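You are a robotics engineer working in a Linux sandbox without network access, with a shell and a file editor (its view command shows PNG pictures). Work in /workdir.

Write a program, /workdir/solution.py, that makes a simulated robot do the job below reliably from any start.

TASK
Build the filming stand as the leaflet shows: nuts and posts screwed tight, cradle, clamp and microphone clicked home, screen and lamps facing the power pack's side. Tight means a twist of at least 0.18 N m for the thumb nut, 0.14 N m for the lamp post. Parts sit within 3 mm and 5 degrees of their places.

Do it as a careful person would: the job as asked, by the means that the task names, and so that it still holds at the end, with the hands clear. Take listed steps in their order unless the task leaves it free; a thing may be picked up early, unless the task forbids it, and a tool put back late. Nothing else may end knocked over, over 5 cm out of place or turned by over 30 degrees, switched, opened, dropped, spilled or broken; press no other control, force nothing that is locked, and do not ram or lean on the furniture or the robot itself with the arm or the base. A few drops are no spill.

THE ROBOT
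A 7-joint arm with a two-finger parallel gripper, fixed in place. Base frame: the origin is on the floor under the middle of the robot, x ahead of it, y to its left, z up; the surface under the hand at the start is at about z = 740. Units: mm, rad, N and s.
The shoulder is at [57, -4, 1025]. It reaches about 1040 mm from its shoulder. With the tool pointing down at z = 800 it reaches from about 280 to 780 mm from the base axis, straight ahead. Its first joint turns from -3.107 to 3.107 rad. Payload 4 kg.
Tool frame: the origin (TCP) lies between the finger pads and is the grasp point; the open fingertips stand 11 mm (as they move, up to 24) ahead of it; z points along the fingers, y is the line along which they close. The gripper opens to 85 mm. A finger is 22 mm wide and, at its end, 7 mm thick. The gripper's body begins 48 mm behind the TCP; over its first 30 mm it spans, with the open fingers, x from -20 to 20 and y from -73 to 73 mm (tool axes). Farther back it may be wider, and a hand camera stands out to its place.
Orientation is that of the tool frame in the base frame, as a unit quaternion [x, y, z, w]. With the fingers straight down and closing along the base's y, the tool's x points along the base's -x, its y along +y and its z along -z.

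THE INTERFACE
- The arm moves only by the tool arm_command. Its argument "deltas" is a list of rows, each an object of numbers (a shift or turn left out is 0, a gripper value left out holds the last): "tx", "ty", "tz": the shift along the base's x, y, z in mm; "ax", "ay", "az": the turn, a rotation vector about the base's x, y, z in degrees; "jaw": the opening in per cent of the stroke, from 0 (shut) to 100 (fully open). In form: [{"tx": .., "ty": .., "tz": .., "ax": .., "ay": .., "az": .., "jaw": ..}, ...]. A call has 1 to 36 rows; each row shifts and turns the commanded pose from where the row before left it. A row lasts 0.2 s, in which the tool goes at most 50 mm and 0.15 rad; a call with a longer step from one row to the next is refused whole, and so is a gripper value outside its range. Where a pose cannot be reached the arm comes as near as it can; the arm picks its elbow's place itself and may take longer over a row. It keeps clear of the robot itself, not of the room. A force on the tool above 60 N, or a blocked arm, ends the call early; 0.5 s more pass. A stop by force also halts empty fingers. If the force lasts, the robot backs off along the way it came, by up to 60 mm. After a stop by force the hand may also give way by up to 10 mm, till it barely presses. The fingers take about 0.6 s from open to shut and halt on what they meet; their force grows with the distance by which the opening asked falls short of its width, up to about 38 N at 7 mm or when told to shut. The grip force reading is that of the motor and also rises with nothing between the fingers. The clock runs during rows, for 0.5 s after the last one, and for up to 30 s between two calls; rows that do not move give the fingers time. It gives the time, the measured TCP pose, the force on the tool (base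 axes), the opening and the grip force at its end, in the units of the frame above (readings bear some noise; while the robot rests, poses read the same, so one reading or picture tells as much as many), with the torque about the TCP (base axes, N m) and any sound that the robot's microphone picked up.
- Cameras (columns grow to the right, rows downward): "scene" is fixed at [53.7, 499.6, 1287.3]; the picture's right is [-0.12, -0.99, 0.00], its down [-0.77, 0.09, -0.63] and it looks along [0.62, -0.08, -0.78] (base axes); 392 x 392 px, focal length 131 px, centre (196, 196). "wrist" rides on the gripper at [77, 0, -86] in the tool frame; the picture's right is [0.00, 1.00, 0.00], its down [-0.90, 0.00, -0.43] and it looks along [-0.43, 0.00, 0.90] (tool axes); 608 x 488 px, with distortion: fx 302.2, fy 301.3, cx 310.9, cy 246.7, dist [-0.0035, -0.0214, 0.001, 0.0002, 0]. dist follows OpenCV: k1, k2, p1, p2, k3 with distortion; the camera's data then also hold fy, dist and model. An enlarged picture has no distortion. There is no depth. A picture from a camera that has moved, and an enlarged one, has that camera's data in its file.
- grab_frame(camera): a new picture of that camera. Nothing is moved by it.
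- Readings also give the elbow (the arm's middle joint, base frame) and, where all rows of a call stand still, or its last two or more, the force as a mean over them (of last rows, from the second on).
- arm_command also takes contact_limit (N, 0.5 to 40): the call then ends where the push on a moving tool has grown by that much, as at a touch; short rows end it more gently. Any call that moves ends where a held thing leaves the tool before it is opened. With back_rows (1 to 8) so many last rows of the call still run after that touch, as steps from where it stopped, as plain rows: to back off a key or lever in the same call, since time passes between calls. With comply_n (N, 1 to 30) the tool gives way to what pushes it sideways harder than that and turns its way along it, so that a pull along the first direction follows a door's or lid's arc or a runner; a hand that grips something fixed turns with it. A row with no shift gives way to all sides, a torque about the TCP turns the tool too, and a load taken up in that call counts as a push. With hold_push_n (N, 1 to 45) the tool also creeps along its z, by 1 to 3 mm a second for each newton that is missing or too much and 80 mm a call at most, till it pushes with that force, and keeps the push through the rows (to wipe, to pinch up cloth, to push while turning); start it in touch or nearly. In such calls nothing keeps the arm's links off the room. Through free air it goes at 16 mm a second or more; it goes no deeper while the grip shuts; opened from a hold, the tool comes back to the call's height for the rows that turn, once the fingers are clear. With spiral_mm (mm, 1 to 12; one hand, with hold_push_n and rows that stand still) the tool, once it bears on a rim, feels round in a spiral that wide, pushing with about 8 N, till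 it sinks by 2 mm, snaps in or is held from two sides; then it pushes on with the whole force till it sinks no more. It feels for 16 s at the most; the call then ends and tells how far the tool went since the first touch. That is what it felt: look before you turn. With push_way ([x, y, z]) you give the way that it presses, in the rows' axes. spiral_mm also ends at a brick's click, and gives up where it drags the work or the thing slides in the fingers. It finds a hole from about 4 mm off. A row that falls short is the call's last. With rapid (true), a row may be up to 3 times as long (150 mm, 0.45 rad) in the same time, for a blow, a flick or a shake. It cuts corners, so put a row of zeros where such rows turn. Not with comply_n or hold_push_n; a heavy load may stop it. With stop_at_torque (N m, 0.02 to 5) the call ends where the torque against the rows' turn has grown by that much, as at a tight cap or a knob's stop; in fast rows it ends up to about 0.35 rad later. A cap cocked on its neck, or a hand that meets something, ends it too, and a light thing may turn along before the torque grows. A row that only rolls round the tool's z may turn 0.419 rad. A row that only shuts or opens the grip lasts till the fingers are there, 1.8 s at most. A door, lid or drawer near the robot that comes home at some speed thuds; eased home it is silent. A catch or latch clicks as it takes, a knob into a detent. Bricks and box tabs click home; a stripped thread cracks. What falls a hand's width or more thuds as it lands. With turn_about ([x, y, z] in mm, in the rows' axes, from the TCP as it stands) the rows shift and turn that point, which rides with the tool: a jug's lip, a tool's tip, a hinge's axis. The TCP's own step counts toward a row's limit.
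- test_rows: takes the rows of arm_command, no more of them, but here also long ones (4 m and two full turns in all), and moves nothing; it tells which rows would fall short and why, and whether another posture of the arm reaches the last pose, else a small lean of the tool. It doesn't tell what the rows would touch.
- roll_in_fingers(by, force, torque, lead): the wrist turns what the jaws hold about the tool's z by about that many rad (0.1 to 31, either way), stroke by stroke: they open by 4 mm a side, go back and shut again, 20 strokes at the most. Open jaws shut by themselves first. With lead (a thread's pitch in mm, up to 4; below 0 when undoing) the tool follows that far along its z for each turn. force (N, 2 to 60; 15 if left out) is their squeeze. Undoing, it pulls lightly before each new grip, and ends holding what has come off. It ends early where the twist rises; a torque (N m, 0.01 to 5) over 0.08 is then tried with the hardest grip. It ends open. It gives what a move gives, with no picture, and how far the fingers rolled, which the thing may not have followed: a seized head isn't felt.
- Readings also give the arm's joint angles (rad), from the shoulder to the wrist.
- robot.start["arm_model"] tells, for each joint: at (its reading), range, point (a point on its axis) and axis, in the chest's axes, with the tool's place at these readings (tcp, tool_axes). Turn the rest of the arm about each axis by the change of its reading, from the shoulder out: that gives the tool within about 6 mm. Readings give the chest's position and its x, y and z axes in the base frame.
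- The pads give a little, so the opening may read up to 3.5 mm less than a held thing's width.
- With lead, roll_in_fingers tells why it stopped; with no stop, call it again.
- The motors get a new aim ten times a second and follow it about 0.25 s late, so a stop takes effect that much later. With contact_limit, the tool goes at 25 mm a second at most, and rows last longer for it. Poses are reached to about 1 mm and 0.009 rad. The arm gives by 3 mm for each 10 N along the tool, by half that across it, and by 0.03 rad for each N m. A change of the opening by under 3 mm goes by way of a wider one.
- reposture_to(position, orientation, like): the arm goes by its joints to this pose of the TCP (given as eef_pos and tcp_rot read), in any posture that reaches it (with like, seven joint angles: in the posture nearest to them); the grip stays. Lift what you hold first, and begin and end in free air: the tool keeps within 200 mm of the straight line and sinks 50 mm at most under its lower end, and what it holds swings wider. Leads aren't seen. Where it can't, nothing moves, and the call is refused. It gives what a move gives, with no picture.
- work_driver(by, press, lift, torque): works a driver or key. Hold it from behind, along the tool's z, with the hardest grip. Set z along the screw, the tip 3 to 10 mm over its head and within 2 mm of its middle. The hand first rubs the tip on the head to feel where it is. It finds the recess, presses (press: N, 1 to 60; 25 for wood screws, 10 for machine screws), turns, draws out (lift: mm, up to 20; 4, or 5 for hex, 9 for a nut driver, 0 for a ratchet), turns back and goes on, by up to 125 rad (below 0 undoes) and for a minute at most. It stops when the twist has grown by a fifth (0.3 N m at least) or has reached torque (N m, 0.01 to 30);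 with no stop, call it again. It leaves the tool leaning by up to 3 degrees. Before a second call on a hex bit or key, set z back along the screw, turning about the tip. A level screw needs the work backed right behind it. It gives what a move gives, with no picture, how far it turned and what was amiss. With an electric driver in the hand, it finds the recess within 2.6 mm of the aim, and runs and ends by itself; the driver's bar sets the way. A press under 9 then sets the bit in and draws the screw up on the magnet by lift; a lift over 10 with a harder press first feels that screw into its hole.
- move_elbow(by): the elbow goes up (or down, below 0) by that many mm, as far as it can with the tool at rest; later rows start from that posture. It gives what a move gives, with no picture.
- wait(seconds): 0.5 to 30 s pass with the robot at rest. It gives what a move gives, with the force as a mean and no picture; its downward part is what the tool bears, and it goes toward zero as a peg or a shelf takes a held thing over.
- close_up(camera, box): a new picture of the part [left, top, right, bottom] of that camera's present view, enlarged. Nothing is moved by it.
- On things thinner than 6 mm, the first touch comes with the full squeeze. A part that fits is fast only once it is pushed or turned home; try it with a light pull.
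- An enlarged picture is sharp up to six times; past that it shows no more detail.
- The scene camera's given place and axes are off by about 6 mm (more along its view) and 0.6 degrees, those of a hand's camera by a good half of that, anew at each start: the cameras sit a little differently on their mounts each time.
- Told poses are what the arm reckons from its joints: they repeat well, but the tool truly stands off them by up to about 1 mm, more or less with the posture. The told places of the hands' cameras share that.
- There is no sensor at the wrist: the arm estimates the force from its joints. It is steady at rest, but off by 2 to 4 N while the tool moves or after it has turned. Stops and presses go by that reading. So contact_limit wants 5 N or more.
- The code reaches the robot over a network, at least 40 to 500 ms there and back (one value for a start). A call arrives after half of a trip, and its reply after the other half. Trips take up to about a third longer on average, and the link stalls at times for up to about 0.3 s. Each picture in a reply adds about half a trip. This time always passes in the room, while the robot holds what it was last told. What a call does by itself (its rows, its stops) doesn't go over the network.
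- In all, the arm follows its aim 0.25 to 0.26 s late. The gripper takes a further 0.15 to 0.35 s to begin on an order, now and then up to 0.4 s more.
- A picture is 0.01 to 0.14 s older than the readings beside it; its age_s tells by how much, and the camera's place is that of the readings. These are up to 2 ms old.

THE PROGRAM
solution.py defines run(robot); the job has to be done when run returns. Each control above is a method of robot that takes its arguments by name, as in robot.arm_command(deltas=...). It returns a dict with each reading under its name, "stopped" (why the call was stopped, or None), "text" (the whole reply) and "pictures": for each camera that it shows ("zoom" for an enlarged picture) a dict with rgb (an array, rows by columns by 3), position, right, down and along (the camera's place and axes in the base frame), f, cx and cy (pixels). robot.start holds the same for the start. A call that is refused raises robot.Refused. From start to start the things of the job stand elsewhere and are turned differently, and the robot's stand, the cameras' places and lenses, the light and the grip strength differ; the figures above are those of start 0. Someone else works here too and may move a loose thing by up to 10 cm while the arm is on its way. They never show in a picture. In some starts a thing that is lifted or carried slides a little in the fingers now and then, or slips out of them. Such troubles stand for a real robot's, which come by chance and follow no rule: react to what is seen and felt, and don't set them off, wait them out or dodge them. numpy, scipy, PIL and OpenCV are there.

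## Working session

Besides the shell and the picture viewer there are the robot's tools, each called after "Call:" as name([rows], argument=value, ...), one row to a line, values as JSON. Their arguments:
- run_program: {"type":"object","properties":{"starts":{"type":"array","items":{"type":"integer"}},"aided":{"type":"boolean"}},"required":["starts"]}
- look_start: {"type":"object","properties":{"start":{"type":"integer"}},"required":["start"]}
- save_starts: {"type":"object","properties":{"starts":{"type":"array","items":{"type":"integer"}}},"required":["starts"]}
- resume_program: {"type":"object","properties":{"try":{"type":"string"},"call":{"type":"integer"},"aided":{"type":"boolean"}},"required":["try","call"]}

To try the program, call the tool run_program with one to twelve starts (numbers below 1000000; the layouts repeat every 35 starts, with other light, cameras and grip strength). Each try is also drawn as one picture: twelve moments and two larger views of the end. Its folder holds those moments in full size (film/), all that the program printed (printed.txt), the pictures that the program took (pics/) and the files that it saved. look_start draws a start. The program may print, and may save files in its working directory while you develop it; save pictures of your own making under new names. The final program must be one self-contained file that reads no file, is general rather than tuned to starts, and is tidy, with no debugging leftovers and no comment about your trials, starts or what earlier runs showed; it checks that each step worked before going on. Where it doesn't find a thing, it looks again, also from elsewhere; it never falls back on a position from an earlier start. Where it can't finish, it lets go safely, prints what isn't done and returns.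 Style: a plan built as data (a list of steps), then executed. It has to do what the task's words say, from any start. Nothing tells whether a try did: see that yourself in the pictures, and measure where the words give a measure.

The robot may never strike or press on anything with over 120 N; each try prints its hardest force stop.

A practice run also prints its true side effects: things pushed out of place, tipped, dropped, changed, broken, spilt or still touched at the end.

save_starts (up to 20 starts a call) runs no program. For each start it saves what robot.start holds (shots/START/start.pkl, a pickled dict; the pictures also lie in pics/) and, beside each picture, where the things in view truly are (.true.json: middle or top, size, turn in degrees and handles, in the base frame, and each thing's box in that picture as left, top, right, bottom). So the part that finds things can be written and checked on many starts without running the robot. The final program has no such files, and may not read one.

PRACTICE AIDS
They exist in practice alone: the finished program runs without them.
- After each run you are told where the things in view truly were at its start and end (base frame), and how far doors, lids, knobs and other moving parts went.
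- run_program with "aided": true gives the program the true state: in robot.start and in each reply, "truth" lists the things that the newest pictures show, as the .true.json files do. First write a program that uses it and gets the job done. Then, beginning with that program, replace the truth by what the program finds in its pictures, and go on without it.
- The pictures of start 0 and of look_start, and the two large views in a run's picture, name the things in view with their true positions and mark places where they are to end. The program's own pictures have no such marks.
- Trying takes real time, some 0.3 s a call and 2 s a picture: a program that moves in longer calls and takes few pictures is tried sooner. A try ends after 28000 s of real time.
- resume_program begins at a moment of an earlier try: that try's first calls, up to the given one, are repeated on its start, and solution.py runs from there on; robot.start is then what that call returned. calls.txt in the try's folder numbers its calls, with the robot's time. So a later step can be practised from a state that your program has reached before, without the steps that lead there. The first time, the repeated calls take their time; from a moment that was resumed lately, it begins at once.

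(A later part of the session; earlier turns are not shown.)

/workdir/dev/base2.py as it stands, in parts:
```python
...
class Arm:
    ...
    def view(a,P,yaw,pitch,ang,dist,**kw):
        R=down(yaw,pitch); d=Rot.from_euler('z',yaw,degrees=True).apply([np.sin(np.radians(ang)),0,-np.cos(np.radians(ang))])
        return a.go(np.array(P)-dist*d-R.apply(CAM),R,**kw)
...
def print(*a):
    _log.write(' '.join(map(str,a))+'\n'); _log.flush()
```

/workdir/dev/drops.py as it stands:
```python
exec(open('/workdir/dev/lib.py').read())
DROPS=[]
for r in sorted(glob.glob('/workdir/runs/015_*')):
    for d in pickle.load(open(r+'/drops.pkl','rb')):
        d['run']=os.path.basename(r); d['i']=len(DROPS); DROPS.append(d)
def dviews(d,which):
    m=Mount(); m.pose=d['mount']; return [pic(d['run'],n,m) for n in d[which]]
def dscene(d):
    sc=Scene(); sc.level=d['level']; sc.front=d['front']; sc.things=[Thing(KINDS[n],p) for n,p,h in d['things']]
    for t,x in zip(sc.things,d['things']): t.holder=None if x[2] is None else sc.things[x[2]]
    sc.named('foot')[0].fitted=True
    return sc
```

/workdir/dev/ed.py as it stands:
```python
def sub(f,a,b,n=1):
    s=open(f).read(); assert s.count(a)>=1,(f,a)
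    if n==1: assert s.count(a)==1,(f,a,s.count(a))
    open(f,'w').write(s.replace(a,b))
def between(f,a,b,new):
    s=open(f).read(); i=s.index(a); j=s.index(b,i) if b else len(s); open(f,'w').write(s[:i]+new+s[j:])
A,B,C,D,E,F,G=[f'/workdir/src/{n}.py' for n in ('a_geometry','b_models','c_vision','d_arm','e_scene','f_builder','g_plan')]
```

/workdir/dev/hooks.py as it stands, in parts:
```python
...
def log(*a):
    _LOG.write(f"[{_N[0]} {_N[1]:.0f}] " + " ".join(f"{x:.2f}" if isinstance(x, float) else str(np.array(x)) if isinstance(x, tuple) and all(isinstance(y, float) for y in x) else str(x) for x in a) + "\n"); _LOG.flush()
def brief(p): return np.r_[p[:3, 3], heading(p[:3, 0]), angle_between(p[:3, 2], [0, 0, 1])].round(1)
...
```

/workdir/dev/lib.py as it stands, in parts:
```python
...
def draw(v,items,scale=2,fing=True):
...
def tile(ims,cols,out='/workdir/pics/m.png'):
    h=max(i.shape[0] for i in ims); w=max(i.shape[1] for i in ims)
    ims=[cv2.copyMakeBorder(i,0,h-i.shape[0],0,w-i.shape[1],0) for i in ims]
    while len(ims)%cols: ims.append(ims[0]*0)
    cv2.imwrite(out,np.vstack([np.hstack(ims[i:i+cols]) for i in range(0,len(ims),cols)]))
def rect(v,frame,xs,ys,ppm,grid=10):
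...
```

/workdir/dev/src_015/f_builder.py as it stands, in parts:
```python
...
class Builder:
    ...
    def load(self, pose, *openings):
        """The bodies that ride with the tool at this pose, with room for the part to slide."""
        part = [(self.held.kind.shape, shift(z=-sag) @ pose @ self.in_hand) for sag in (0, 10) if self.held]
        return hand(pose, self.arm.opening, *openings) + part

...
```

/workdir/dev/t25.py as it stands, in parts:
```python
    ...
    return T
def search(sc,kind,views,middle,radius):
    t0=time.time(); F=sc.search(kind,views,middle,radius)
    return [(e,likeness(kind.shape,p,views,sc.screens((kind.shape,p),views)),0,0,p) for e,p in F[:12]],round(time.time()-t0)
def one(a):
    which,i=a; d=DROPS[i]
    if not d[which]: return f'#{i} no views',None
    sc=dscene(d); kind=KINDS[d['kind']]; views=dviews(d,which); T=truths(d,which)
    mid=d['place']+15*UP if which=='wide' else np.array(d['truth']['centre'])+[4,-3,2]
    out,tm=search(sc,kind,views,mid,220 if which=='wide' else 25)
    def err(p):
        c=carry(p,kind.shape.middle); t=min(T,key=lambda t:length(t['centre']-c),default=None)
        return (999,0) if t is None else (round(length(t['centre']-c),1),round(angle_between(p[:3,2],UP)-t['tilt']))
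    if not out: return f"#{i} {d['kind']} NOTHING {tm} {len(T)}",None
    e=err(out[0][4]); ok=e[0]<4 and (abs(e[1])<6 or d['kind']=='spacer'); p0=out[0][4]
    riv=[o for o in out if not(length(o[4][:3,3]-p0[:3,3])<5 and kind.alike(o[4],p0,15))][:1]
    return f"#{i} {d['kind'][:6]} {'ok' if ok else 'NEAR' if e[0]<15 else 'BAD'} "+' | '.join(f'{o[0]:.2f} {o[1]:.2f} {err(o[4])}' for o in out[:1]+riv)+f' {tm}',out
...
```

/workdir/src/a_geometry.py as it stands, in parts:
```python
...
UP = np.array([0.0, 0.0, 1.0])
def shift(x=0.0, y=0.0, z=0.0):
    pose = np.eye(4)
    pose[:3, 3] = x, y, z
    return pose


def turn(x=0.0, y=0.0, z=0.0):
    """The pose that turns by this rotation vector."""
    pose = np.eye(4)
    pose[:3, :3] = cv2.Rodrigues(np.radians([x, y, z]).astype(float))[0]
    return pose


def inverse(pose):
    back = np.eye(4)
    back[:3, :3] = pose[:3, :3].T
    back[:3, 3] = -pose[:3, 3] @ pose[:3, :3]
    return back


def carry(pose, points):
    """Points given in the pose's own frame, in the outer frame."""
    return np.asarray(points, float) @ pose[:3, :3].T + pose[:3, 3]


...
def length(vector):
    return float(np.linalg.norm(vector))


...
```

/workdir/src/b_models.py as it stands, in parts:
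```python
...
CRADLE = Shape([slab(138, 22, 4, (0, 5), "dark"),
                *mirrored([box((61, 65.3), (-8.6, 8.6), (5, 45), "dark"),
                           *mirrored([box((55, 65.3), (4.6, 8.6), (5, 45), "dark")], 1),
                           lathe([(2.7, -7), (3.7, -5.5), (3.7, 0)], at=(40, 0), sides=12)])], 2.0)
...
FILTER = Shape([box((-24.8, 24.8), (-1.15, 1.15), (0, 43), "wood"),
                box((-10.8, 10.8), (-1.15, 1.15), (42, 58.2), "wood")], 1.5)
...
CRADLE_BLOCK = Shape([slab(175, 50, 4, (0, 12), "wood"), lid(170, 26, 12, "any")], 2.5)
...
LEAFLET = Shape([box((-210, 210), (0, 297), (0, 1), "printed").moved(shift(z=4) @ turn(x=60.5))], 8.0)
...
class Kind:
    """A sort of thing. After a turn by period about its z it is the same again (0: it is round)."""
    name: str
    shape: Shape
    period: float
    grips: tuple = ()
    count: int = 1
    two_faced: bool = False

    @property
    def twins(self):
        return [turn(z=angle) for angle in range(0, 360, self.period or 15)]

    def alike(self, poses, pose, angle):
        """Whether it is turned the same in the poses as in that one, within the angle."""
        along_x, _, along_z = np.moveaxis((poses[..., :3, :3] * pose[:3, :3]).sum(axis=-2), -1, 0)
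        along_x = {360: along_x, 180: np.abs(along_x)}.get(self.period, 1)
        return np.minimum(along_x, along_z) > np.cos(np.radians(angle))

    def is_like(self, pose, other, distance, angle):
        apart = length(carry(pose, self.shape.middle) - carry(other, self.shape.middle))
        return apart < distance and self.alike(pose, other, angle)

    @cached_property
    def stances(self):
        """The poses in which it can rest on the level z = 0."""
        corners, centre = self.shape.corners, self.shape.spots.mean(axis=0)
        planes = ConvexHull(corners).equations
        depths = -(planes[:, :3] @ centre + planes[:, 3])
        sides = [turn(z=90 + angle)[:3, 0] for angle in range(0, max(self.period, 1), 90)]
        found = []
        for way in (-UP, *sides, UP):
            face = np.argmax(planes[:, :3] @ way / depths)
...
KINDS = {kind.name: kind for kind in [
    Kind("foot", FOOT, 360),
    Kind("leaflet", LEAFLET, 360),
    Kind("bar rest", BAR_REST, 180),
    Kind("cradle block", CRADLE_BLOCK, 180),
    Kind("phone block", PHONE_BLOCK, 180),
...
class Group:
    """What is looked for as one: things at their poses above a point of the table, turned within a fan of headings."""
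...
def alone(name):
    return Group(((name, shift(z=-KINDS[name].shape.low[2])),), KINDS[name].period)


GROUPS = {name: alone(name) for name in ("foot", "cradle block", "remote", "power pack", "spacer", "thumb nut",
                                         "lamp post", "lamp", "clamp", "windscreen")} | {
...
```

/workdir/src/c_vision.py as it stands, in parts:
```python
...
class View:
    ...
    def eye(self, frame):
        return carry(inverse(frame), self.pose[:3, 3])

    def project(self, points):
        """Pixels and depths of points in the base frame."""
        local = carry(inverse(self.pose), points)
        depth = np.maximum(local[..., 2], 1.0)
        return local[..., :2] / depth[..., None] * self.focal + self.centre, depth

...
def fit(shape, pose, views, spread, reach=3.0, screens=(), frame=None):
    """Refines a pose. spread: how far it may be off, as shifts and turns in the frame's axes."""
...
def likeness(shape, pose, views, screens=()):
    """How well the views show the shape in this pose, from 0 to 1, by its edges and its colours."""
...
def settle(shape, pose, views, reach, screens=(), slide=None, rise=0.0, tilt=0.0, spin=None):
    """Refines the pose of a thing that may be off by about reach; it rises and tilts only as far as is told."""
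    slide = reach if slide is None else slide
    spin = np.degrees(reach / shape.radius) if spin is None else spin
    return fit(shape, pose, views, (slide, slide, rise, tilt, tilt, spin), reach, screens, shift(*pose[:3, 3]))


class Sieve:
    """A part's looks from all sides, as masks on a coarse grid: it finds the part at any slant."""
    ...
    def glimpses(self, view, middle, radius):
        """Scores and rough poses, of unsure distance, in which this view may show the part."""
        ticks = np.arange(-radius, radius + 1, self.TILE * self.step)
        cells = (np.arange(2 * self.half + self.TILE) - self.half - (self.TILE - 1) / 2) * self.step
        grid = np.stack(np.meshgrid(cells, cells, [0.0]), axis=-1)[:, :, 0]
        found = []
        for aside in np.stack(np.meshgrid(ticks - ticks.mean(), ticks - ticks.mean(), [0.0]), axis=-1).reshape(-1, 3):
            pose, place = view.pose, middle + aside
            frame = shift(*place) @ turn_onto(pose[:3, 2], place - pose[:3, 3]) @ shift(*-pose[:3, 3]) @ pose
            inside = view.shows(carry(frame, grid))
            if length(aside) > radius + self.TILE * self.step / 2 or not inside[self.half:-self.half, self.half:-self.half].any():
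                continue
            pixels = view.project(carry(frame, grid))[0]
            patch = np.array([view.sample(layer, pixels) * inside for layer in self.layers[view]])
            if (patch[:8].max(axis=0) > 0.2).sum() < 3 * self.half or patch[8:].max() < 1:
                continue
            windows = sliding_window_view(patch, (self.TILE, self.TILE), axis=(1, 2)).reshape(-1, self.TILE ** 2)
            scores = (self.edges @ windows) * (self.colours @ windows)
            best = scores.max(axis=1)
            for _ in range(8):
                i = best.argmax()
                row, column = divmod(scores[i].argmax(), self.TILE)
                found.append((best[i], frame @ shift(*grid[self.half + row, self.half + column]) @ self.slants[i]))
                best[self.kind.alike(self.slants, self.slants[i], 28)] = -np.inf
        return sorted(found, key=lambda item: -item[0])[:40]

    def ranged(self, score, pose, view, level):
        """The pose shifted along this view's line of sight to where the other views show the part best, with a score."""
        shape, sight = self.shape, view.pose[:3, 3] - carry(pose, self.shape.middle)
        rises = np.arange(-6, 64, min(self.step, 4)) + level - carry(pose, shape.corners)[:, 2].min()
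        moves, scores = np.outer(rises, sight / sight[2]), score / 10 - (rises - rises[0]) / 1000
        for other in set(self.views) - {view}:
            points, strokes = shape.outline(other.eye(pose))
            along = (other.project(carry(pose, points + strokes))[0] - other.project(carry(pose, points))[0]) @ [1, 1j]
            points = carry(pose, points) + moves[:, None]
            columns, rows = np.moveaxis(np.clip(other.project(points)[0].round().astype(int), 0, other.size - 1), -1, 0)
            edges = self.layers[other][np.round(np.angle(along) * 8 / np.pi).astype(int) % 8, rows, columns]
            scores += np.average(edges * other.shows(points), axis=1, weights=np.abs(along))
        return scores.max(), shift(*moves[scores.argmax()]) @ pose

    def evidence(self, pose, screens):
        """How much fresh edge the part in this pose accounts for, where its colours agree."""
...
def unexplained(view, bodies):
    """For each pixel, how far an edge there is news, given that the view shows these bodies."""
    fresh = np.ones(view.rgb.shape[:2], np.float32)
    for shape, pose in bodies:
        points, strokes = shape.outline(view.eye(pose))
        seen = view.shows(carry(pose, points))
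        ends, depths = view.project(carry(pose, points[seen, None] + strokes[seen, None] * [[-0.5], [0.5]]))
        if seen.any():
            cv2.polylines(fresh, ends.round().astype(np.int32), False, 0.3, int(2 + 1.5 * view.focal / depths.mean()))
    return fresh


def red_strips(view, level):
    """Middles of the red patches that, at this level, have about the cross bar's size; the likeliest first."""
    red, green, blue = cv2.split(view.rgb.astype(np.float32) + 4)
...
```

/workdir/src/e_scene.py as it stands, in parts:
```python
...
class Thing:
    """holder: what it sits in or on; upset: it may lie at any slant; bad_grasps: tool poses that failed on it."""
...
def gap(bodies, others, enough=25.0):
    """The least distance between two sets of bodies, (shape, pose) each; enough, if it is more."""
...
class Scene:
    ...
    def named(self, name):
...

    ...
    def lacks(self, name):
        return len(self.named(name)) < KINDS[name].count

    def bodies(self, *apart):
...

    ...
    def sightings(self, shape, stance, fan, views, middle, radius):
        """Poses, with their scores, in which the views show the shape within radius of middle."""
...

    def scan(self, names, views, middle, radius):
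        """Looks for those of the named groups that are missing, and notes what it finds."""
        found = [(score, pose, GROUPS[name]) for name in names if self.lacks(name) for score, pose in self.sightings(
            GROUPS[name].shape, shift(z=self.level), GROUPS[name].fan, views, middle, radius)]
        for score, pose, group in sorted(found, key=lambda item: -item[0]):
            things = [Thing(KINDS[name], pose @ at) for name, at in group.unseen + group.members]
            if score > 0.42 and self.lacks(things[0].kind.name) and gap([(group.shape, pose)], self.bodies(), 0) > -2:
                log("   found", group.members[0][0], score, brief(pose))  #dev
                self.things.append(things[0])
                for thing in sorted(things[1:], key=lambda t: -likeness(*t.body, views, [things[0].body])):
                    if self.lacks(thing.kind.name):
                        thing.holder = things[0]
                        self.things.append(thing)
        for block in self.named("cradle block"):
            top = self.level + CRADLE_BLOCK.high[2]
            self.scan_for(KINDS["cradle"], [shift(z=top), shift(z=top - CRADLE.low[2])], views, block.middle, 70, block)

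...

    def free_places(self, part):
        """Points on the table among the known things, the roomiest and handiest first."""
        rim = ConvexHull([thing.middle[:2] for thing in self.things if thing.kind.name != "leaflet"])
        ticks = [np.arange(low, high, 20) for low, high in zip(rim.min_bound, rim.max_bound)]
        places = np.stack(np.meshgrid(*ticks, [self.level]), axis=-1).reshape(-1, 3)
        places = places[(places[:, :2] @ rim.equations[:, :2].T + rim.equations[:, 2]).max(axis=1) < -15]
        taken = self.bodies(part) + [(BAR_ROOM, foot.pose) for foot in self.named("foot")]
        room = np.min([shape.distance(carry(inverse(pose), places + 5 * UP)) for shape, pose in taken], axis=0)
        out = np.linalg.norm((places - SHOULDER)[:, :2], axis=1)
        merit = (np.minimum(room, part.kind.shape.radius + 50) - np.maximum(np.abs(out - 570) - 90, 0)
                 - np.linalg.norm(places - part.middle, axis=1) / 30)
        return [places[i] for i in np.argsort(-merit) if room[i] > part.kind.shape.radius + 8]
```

View /workdir/pics/m.png

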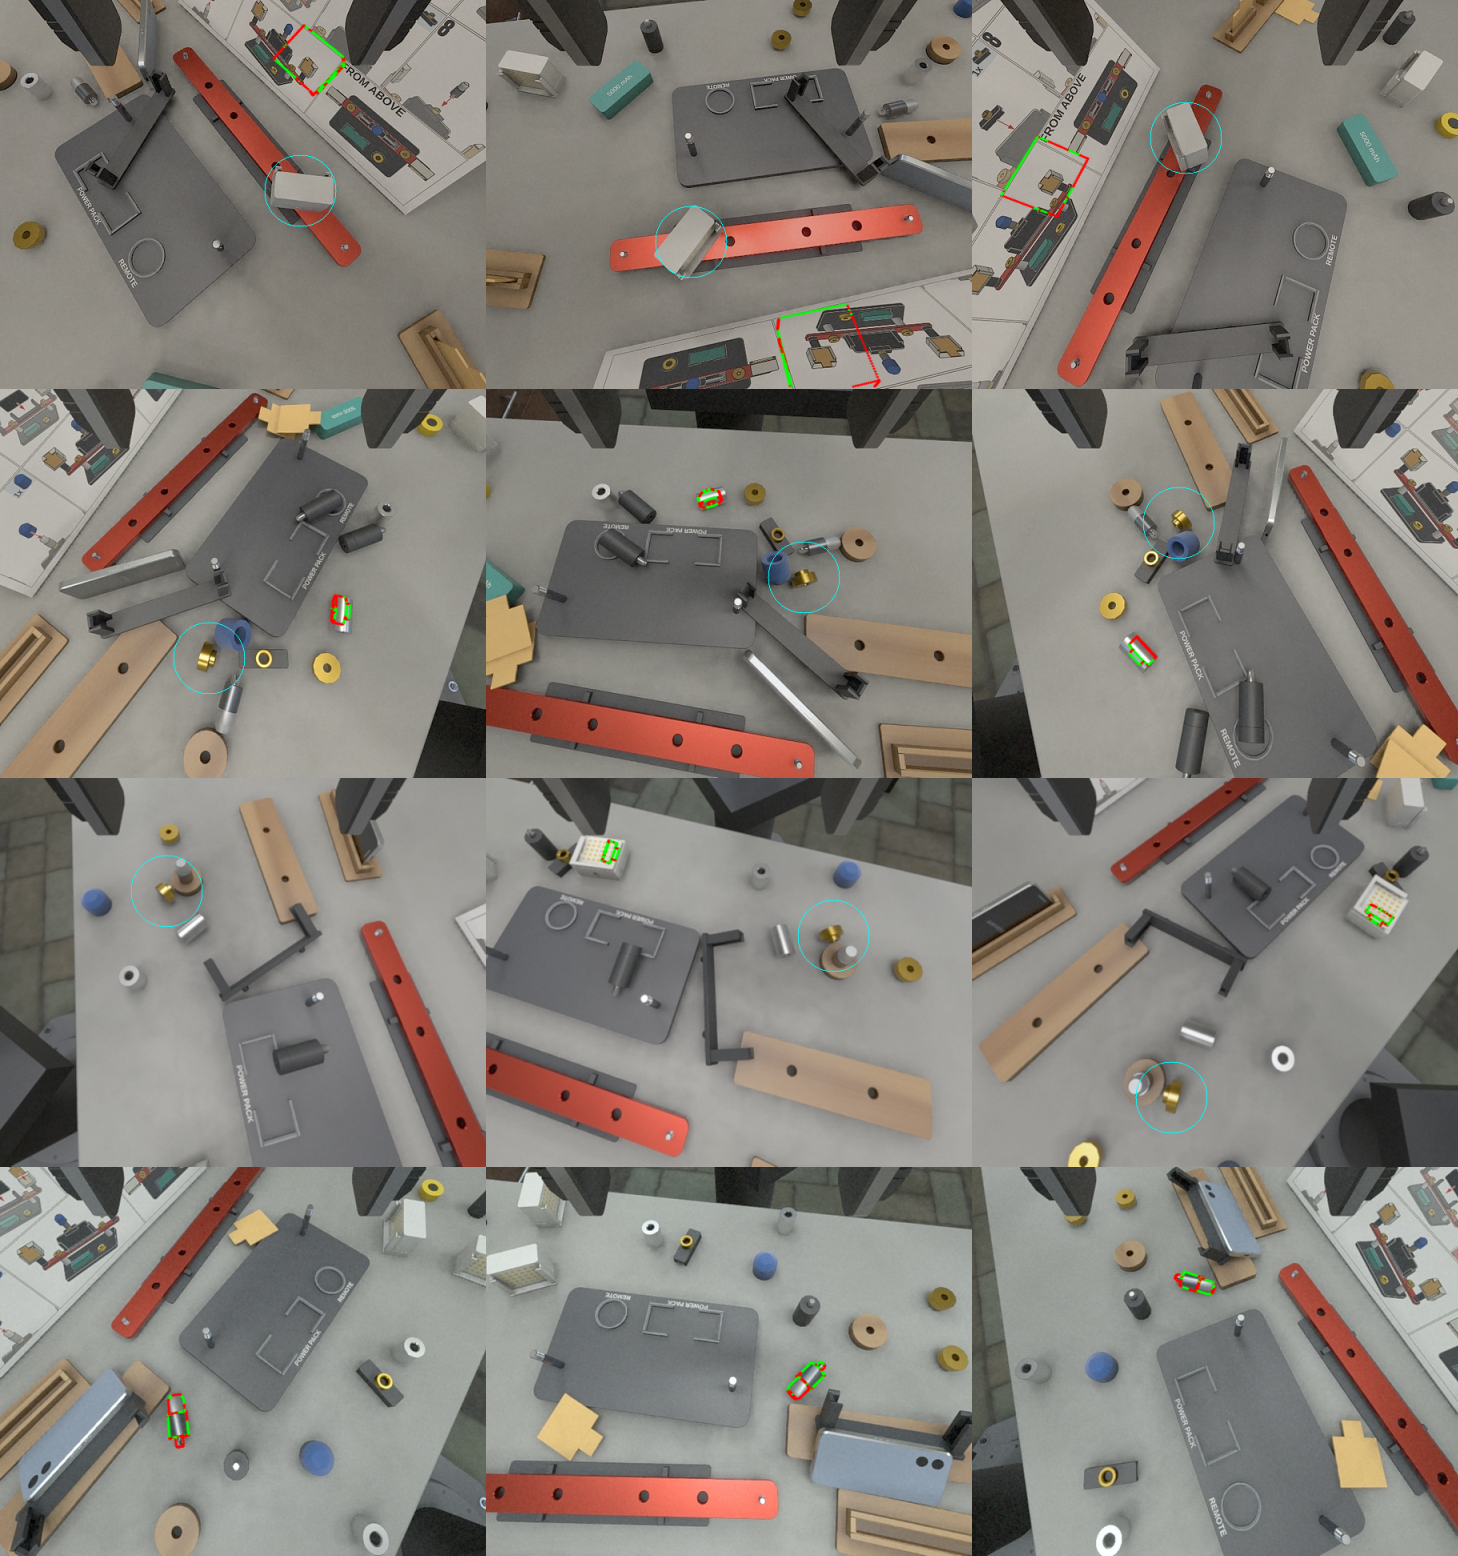

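```bash
cd /workdir && cat > /tmp/e.py <<'EOF'
exec(open('/workdir/dev/ed.py').read())
sub(C,'''            cv2.polylines(fresh, ends.round().astype(np.int32), False, 0.3, int(2 + 1.5 * view.focal / depths.mean()))
''','''            cv2.polylines(fresh, ends.round().astype(np.int32), False, 0.3, int(2 + 1.5 * view.focal / depths.mean()))
        if shape is LEAFLET:
            pixels, depths = view.project(carry(pose, shape.skin))
            if (depths > 60).sum() > 2:
                cv2.fillConvexPoly(fresh, cv2.convexHull(pixels[depths > 60].astype(np.int32)), 0.3)
''')
sub(C,"key=lambda item: -item[0])[:40]\n\n    def ranged","key=lambda item: -item[0])[:100]\n\n    def ranged")
between(E,"    def scan(self, names","    def free_places",'''    def scan(self, groups, views, middle, radius):
        """Looks for those of the groups that are missing, and notes what it finds."""
        found = [(score, pose, group) for group in groups if self.lacks(group.lowest) for score, pose in self.sightings(
            group.shape, shift(z=self.level), group.fan, views, middle, radius)]
        for score, pose, group in sorted(found, key=lambda item: -item[0]):
            things = [Thing(KINDS[name], pose @ at) for name, at in group.unseen + group.members]
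            if score > 0.42 and self.lacks(group.lowest) and gap([(group.shape, pose)], self.bodies(), 0) > -2:
                log("   found", group.members[0][0], score, brief(pose))  #dev
                self.things.append(things[0])
                for thing in sorted(things[1:], key=lambda t: -likeness(*t.body, views, [things[0].body])):
                    if self.lacks(thing.kind.name):
                        thing.holder = things[0]
                        self.things.append(thing)
                if group.lowest == "cradle block" and self.lacks("cradle"):
                    self.scan_cradle(things[0], views)

    def scan_cradle(self, block, views):
        """Notes the cradle, whose pins stand in or on its block."""
        found = [sighting for height in (0, -CRADLE.low[2]) for sighting in self.sightings(
            CRADLE, shift(z=self.level + CRADLE_BLOCK.high[2] + height), 180, views, block.middle, 70)
            if gap([(CRADLE, sighting[1])], self.bodies(block), 0) > -3]
        score, pose = max(found, key=lambda item: item[0], default=(0, None))
        log("   scan for cradle", [(round(s, 2), brief(p)) for s, p in sorted(found, key=lambda i: -i[0])[:4]])  #dev
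        if score > 0.38:
            self.things.append(Thing(KINDS["cradle"], pose, block))

    def search(self, kind, views, middle, radius, guesses=()):
        """Where, at any slant, the views may show a missing part: pairs of evidence and thing, the likeliest first."""
        shape, sieve = kind.shape, Sieve(kind, views, middle, self.bodies())
        spread, centre = (4, 4, 4, 9, 9, 9 if kind.period else 0), shift(*shape.middle)
        tried, found = [], []

        def weigh(pose):
            if any(kind.is_near(pose, other, 1.5 * sieve.step) and kind.alike(pose, other, 12) for other in tried):
                return
            tried.append(pose)
            screens = self.screens((shape, pose), views)
            for reach in (1.6 * sieve.step + 1, 2):
                pose = fit(shape, pose, views, spread, reach, screens, pose @ centre)
            part = Thing(kind, pose, upset=True)
            depth, nearest = min(((gap([part.body], [thing.body], 0), thing) for thing in self.things), key=lambda item: item[0])
            if depth < -2 and pose[2, 2] > 0.97 and (nearest.fitted or not nearest.kind.grips):
                depth, part.holder = 0, nearest
            if not any(kind.is_near(pose, twin.pose, 8) for twin in self.named(kind.name)):
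                sunk = -min(depth, lowest([part.body]) - self.level)
                found.append((sieve.evidence(pose, screens) + pose[2, 2] / 80 - max(sunk - 3, 0) / 40, part))
                found.sort(key=lambda item: -item[0])

        rough = [sieve.ranged(*glimpse, view) for view in views for glimpse in sieve.glimpses(view, middle, radius)]
        for pose in [*guesses, *[pose for _, pose in sorted(rough, key=lambda item: -item[0])]]:
            if len(tried) < 28 and sum(kind.is_near(pose, other, radius / 10) for other in tried) < 6:
                weigh(pose)
        for _ in range(2 if found else 0):
            best = found[0][1].pose
            for angles in np.vstack([angle * np.eye(3) for angle in (0, 180, 90, -90)]):
                weigh(best @ centre @ turn(*angles) @ inverse(centre))
        return found

''')
between(B,"    def is_like(","    @cached_property\n    def stances",'''    def is_near(self, pose, other, distance):
        return length(carry(pose, self.shape.middle) - carry(other, self.shape.middle)) < distance

''')
sub(B,'''    @cached_property
    def shape(self):''','''    @property
    def lowest(self):
        return (self.unseen + self.members)[0][0]

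    @cached_property
    def shape(self):''')
between(B,"GROUPS = {",None,'''FIXTURES = [Group((("leaflet", shift()),), 50),
            Group((("cross bar", shift(z=11)),), 180, (("bar rest", shift()),)),
            Group((("phone block", shift()), ("phone", shift(z=6))), 360),
            Group((("filter block", shift()), ("filter", shift(-42, 0, 6)), ("filter", shift(42, 0, 6))), 180),
            Group((("microphone block", shift()), ("microphone", shift(z=14))), 0),
            alone("cradle block")]
SINGLES = [alone(name) for name in ("remote", "power pack", "spacer", "thumb nut", "lamp post", "lamp", "clamp", "windscreen")]
''')
sub(C,"def ranged(self, score, pose, view, level):","def ranged(self, score, pose, view):")
sub(C,'''        rises = np.arange(-6, 64, min(self.step, 4)) + level - carry(pose, shape.corners)[:, 2].min()
        moves, scores = np.outer(rises, sight / sight[2]), score / 10 - (rises - rises[0]) / 1000
''','''        shares = np.arange(-0.11, 0.11, min(self.step, 4) / length(sight))
        moves, scores = np.outer(shares, sight), score / 10 - np.abs(shares) / 3
''')
sub('/workdir/dev/t25.py',"for e,p in F[:12]]","for e,p in [(e,t.pose) for e,t in F[:12]]]")
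sub('/workdir/dev/t25.py',"def search(sc,kind,views,middle,radius):","def search(sc,kind,views,middle,radius,g):")
sub('/workdir/dev/t25.py',"sc.search(kind,views,middle,radius)","sc.search(kind,views,middle,radius,g)")
sub('/workdir/dev/t25.py',"220 if which=='wide' else 25)","220 if which=='wide' else 25,[d['origin']] if which=='wide' or length(d['origin'][:3,3]-mid)<40 else [])")
sub('/workdir/dev/t25.py',"d['place']+15*UP","d['place']+20*UP")
EOF
python3 /tmp/e.py; export OMP_NUM_THREADS=1 OPENBLAS_NUM_THREADS=1; time python3 dev/t25.py wide 1 16 20 37 47 79 96 85 53 74 2 14; python3 dev/t25.py close 1 16 $(seq 50 99) | grep -v "no views" > /tmp/wide.txt;  grep -v " ok " /tmp/wide.txt; grep " ok " /tmp/wide.txt | awk '{for(i=1;i<=NF;i++) if($i=="ok") printf "%s %s %s/%s; ", $1,$2,$(i+1),$(i+2)}'
```

```text
#1 filter NEAR 0.11 0.54 (12.4, 160) | 0.09 0.49 (10.0, 82) 10
#16 filter ok 0.41 0.78 (1.9, -1) | 0.17 0.67 (6.4, 1) 8
#20 lamp ok 0.40 0.74 (1.3, 1) | 0.28 0.58 (2.8, 9) 24
#37 lamp NEAR 0.45 0.59 (1.8, 41) | 0.41 0.38 (1.3, 0) 24
#47 thumb  BAD 0.52 0.57 (114.1, 60) | 0.43 0.59 (116.4, -57) 9
#79 thumb  ok 0.31 0.50 (1.5, -1) | 0.17 0.29 (4.7, -9) 8
#96 thumb  BAD 0.18 0.55 (298.5, -31) | 0.17 0.59 (301.7, -25) 8
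#85 phone NEAR -0.17 0.31 (6.7, 87) | -0.17 0.32 (11.0, 92) 16
#53 microp ok 0.25 0.58 (1.7, -2) | 0.05 0.38 (1.0, 23) 9
#74 lamp p ok 0.30 0.66 (2.7, 1) | 0.24 0.46 (235.5, -9) 7
#2 phone ok 0.30 0.72 (1.5, 0) | 0.21 0.60 (1.6, 69) 13
#14 cross  ok 0.40 0.82 (2.0, -1) | 0.32 0.82 (9.8, 161) 20
#1 filter NEAR 0.08 0.55 (10.3, 11) | 0.06 0.38 (8.4, 88) 5
#65 power  BAD 0.04 0.07 (999, 0) | 0.03 0.09 (999, 0) 6
#66 cross  BAD 0.29 0.71 (999, 0) | 0.26 0.73 (999, 0) 15
#16 filter 0.20/0.64; #50 filter 0.48/0.85; #51 filter 0.55/0.82; #52 phone 0.47/0.81; #53 microp 0.35/0.68; #54 lamp 0.61/0.53; #55 lamp 0.53/0.61; #56 clamp 0.63/0.68; #57 lamp 0.47/0.87; #58 lamp 0.34/0.73; #59 windsc 0.66/0.69; #60 spacer 0.33/0.56; #61 spacer 0.42/0.62; #62 remote 0.47/0.64; #63 thumb 1.16/0.82; #64 thumb 0.72/0.79; #67 filter 0.46/0.76; #68 filter 0.42/0.73; #69 phone 0.58/0.76; #70 cradle 0.53/0.74; #72 lamp 0.57/0.59; #74 lamp 0.37/0.76; #75 lamp 0.53/0.82; #76 windsc 0.64/0.71; #77 spacer 0.52/0.69; #78 spacer 0.34/0.54; #79 thumb 0.54/0.66; #80 thumb 0.83/0.79; #81 power 0.77/0.75; #82 cross 0.35/0.80; #83 filter 0.50/0.78; #84 filter 0.52/0.80; #85 phone 0.37/0.71; #86 cradle 0.64/0.68; #88 lamp 0.58/0.54; #89 lamp 0.55/0.59; #90 lamp 0.39/0.68; #91 lamp 0.48/0.84; #92 windsc 0.63/0.66; #93 spacer 0.40/0.61; #94 spacer 0.51/0.68; #95 remote 0.97/0.76; #96 thumb 0.52/0.65; #97 thumb 0.68/0.70; #98 power 0.76/0.82; #99 cross 0.34/0.75; 
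real	1m27.076s
user	2m37.582s
sys	0m0.609s
```

```bash
cd /workdir && cat > /tmp/a.py <<'EOF'
exec(open('/workdir/dev/drops.py').read())
R=pickle.load(open('/tmp/found.pkl','rb')); ims=[]
for i in (85,96):
    d=DROPS[i]; sc=dscene(d); kind=KINDS[d['kind']]; views=dviews(d,'wide'); mid=d['place']+20*UP; true=R['close',i][0][-1]
    s=Sieve(kind,views,mid,sc.bodies()); print(i,'evidence of truth',s.evidence(true,sc.screens((kind.shape,true),views)),brief(true), [(t.kind.name,round(gap([(kind.shape,true)],[t.body],0))) for t in sc.things if gap([(kind.shape,true)],[t.body],0)<0])
    A=[]
    for k,v in enumerate(views):
        G=s.glimpses(v,mid,220); A+=[(*s.ranged(*g,v),g[0],k,n) for n,g in enumerate(G)]; print('top',G[0][0],G[-1][0],len(G))
    A.sort(key=lambda a:-a[0])
    for n,a in enumerate(A):
        if n<5 or kind.is_near(a[1],true,15) and kind.alike(a[1],true,40): print(n,round(a[0],2),round(a[2],2),a[3:],brief(a[1]),kind.is_near(a[1],true,15))
d=DROPS[1]; sc=dscene(d); kind=KINDS['filter']; views=dviews(d,'close'); s=Sieve(kind,views,d['origin'][:3,3],sc.bodies()); print(brief(d['origin']),d['truth'])
ims=[draw(v,[(FILTER,d['origin'])],1)[100:400,150:450] for v in views]; tile([cv2.resize(i,None,fx=1.6,fy=1.6) for i in ims],3)
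EOF
python3 /tmp/a.py
```

```text
85 evidence of truth 0.29611860320948025 [312.  649.9 744.9 -50.4   7.5] [('phone block', -7)]
top 6.621203 5.0236387 100
top 6.8821516 4.859932 100
top 6.659891 4.2173123 100
0 1.91 6.47 (0, 1) [321.6 644.8 715.7 -53.9  40.2] False
1 1.89 6.48 (2, 2) [306.7 667.3 783.  129.5 155.9] False
2 1.89 6.27 (2, 7) [300.1 674.9 738.7 -56.3  49.7] False
3 1.88 6.77 (1, 2) [308.9 664.8 711.5 -44.2  16.3] False
4 1.84 6.46 (2, 3) [300.  667.8 723.9 127.9  24.4] False
96 evidence of truth 0.21086939706384897 [154.6 447.5 752.2 -13.1  90.4] []
top 4.1121817 0.92939997 100
top 4.101148 1.2343954 100
top 4.2734637 0.9736204 100
0 1.24 2.87 (2, 23) [200.8 423.8 762.1 -51.9  97.5] False
1 1.15 1.93 (2, 46) [220.7 419.4 758.3 -11.8  68.8] False
2 1.13 2.98 (0, 8) [211.7 412.2 752.8 -36.7  77.4] False
3 1.09 1.7 (2, 56) [221.5 421.3 760.3 -20.   68.5] False
4 1.08 1.59 (0, 53) [ 195.4  416.9  754.9 -134.7   87.7] False
71 0.64 2.36 (0, 21) [155.9 447.8 752.1 -12.4  89.3] True
93 0.6 2.7 (2, 31) [155.4 446.6 750.7  14.9  85.6] True
[786.1 202.  745.5 -47.7   0.2] {'name': 'warm filter', 'centre': [774.0, 196.0, 775.0], 'size': [50.0, 2.0, 58.0], 'yaw': -45.0, 'tilt': 2, 'foot_top_z': [746.0, 805.0]}
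```

View /workdir/pics/m.png

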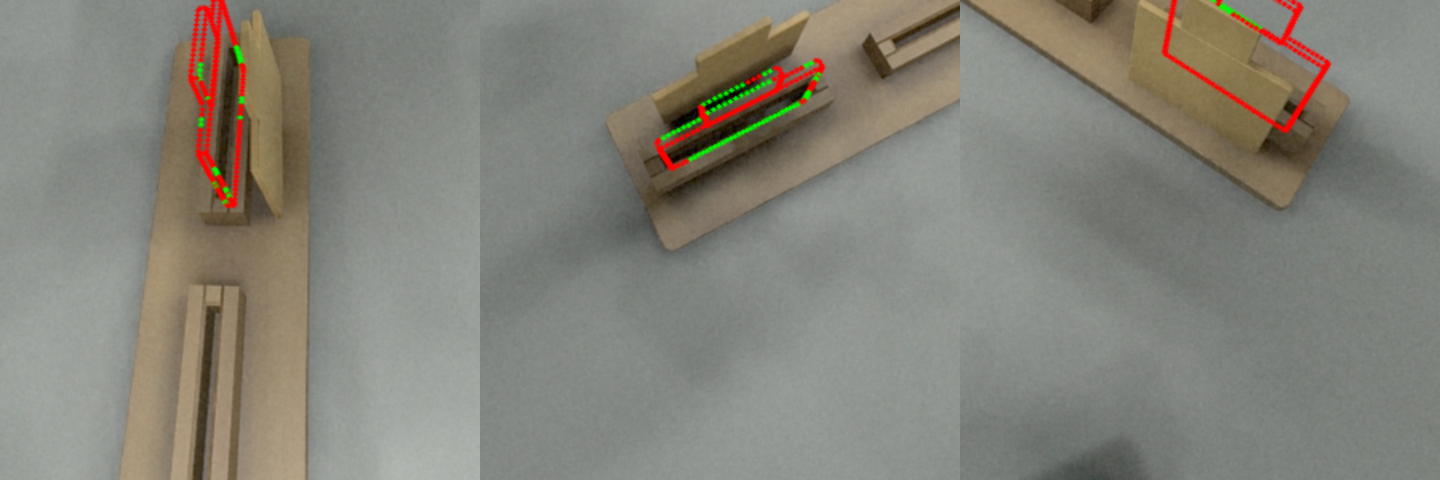

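```bash
cd /workdir && cat > /tmp/a.py <<'EOF'
exec(open('/workdir/dev/drops.py').read())
ims=[]
for i,name,j in ((1,'filter block',0),(34,'filter block',1),(35,'phone block',0),(35,'phone block',1)):
    d=DROPS[i]; sc=dscene(d); V=dviews(d,'close'); b=sc.named(name)[0]; p=settle(*b.body,V,4)
    ims.append(rect(V[j],p@shift(z=20),(-80,80),(-16,16),9,5))
tile(ims,1)
EOF
python3 /tmp/a.py
```

```text
(no output)
```

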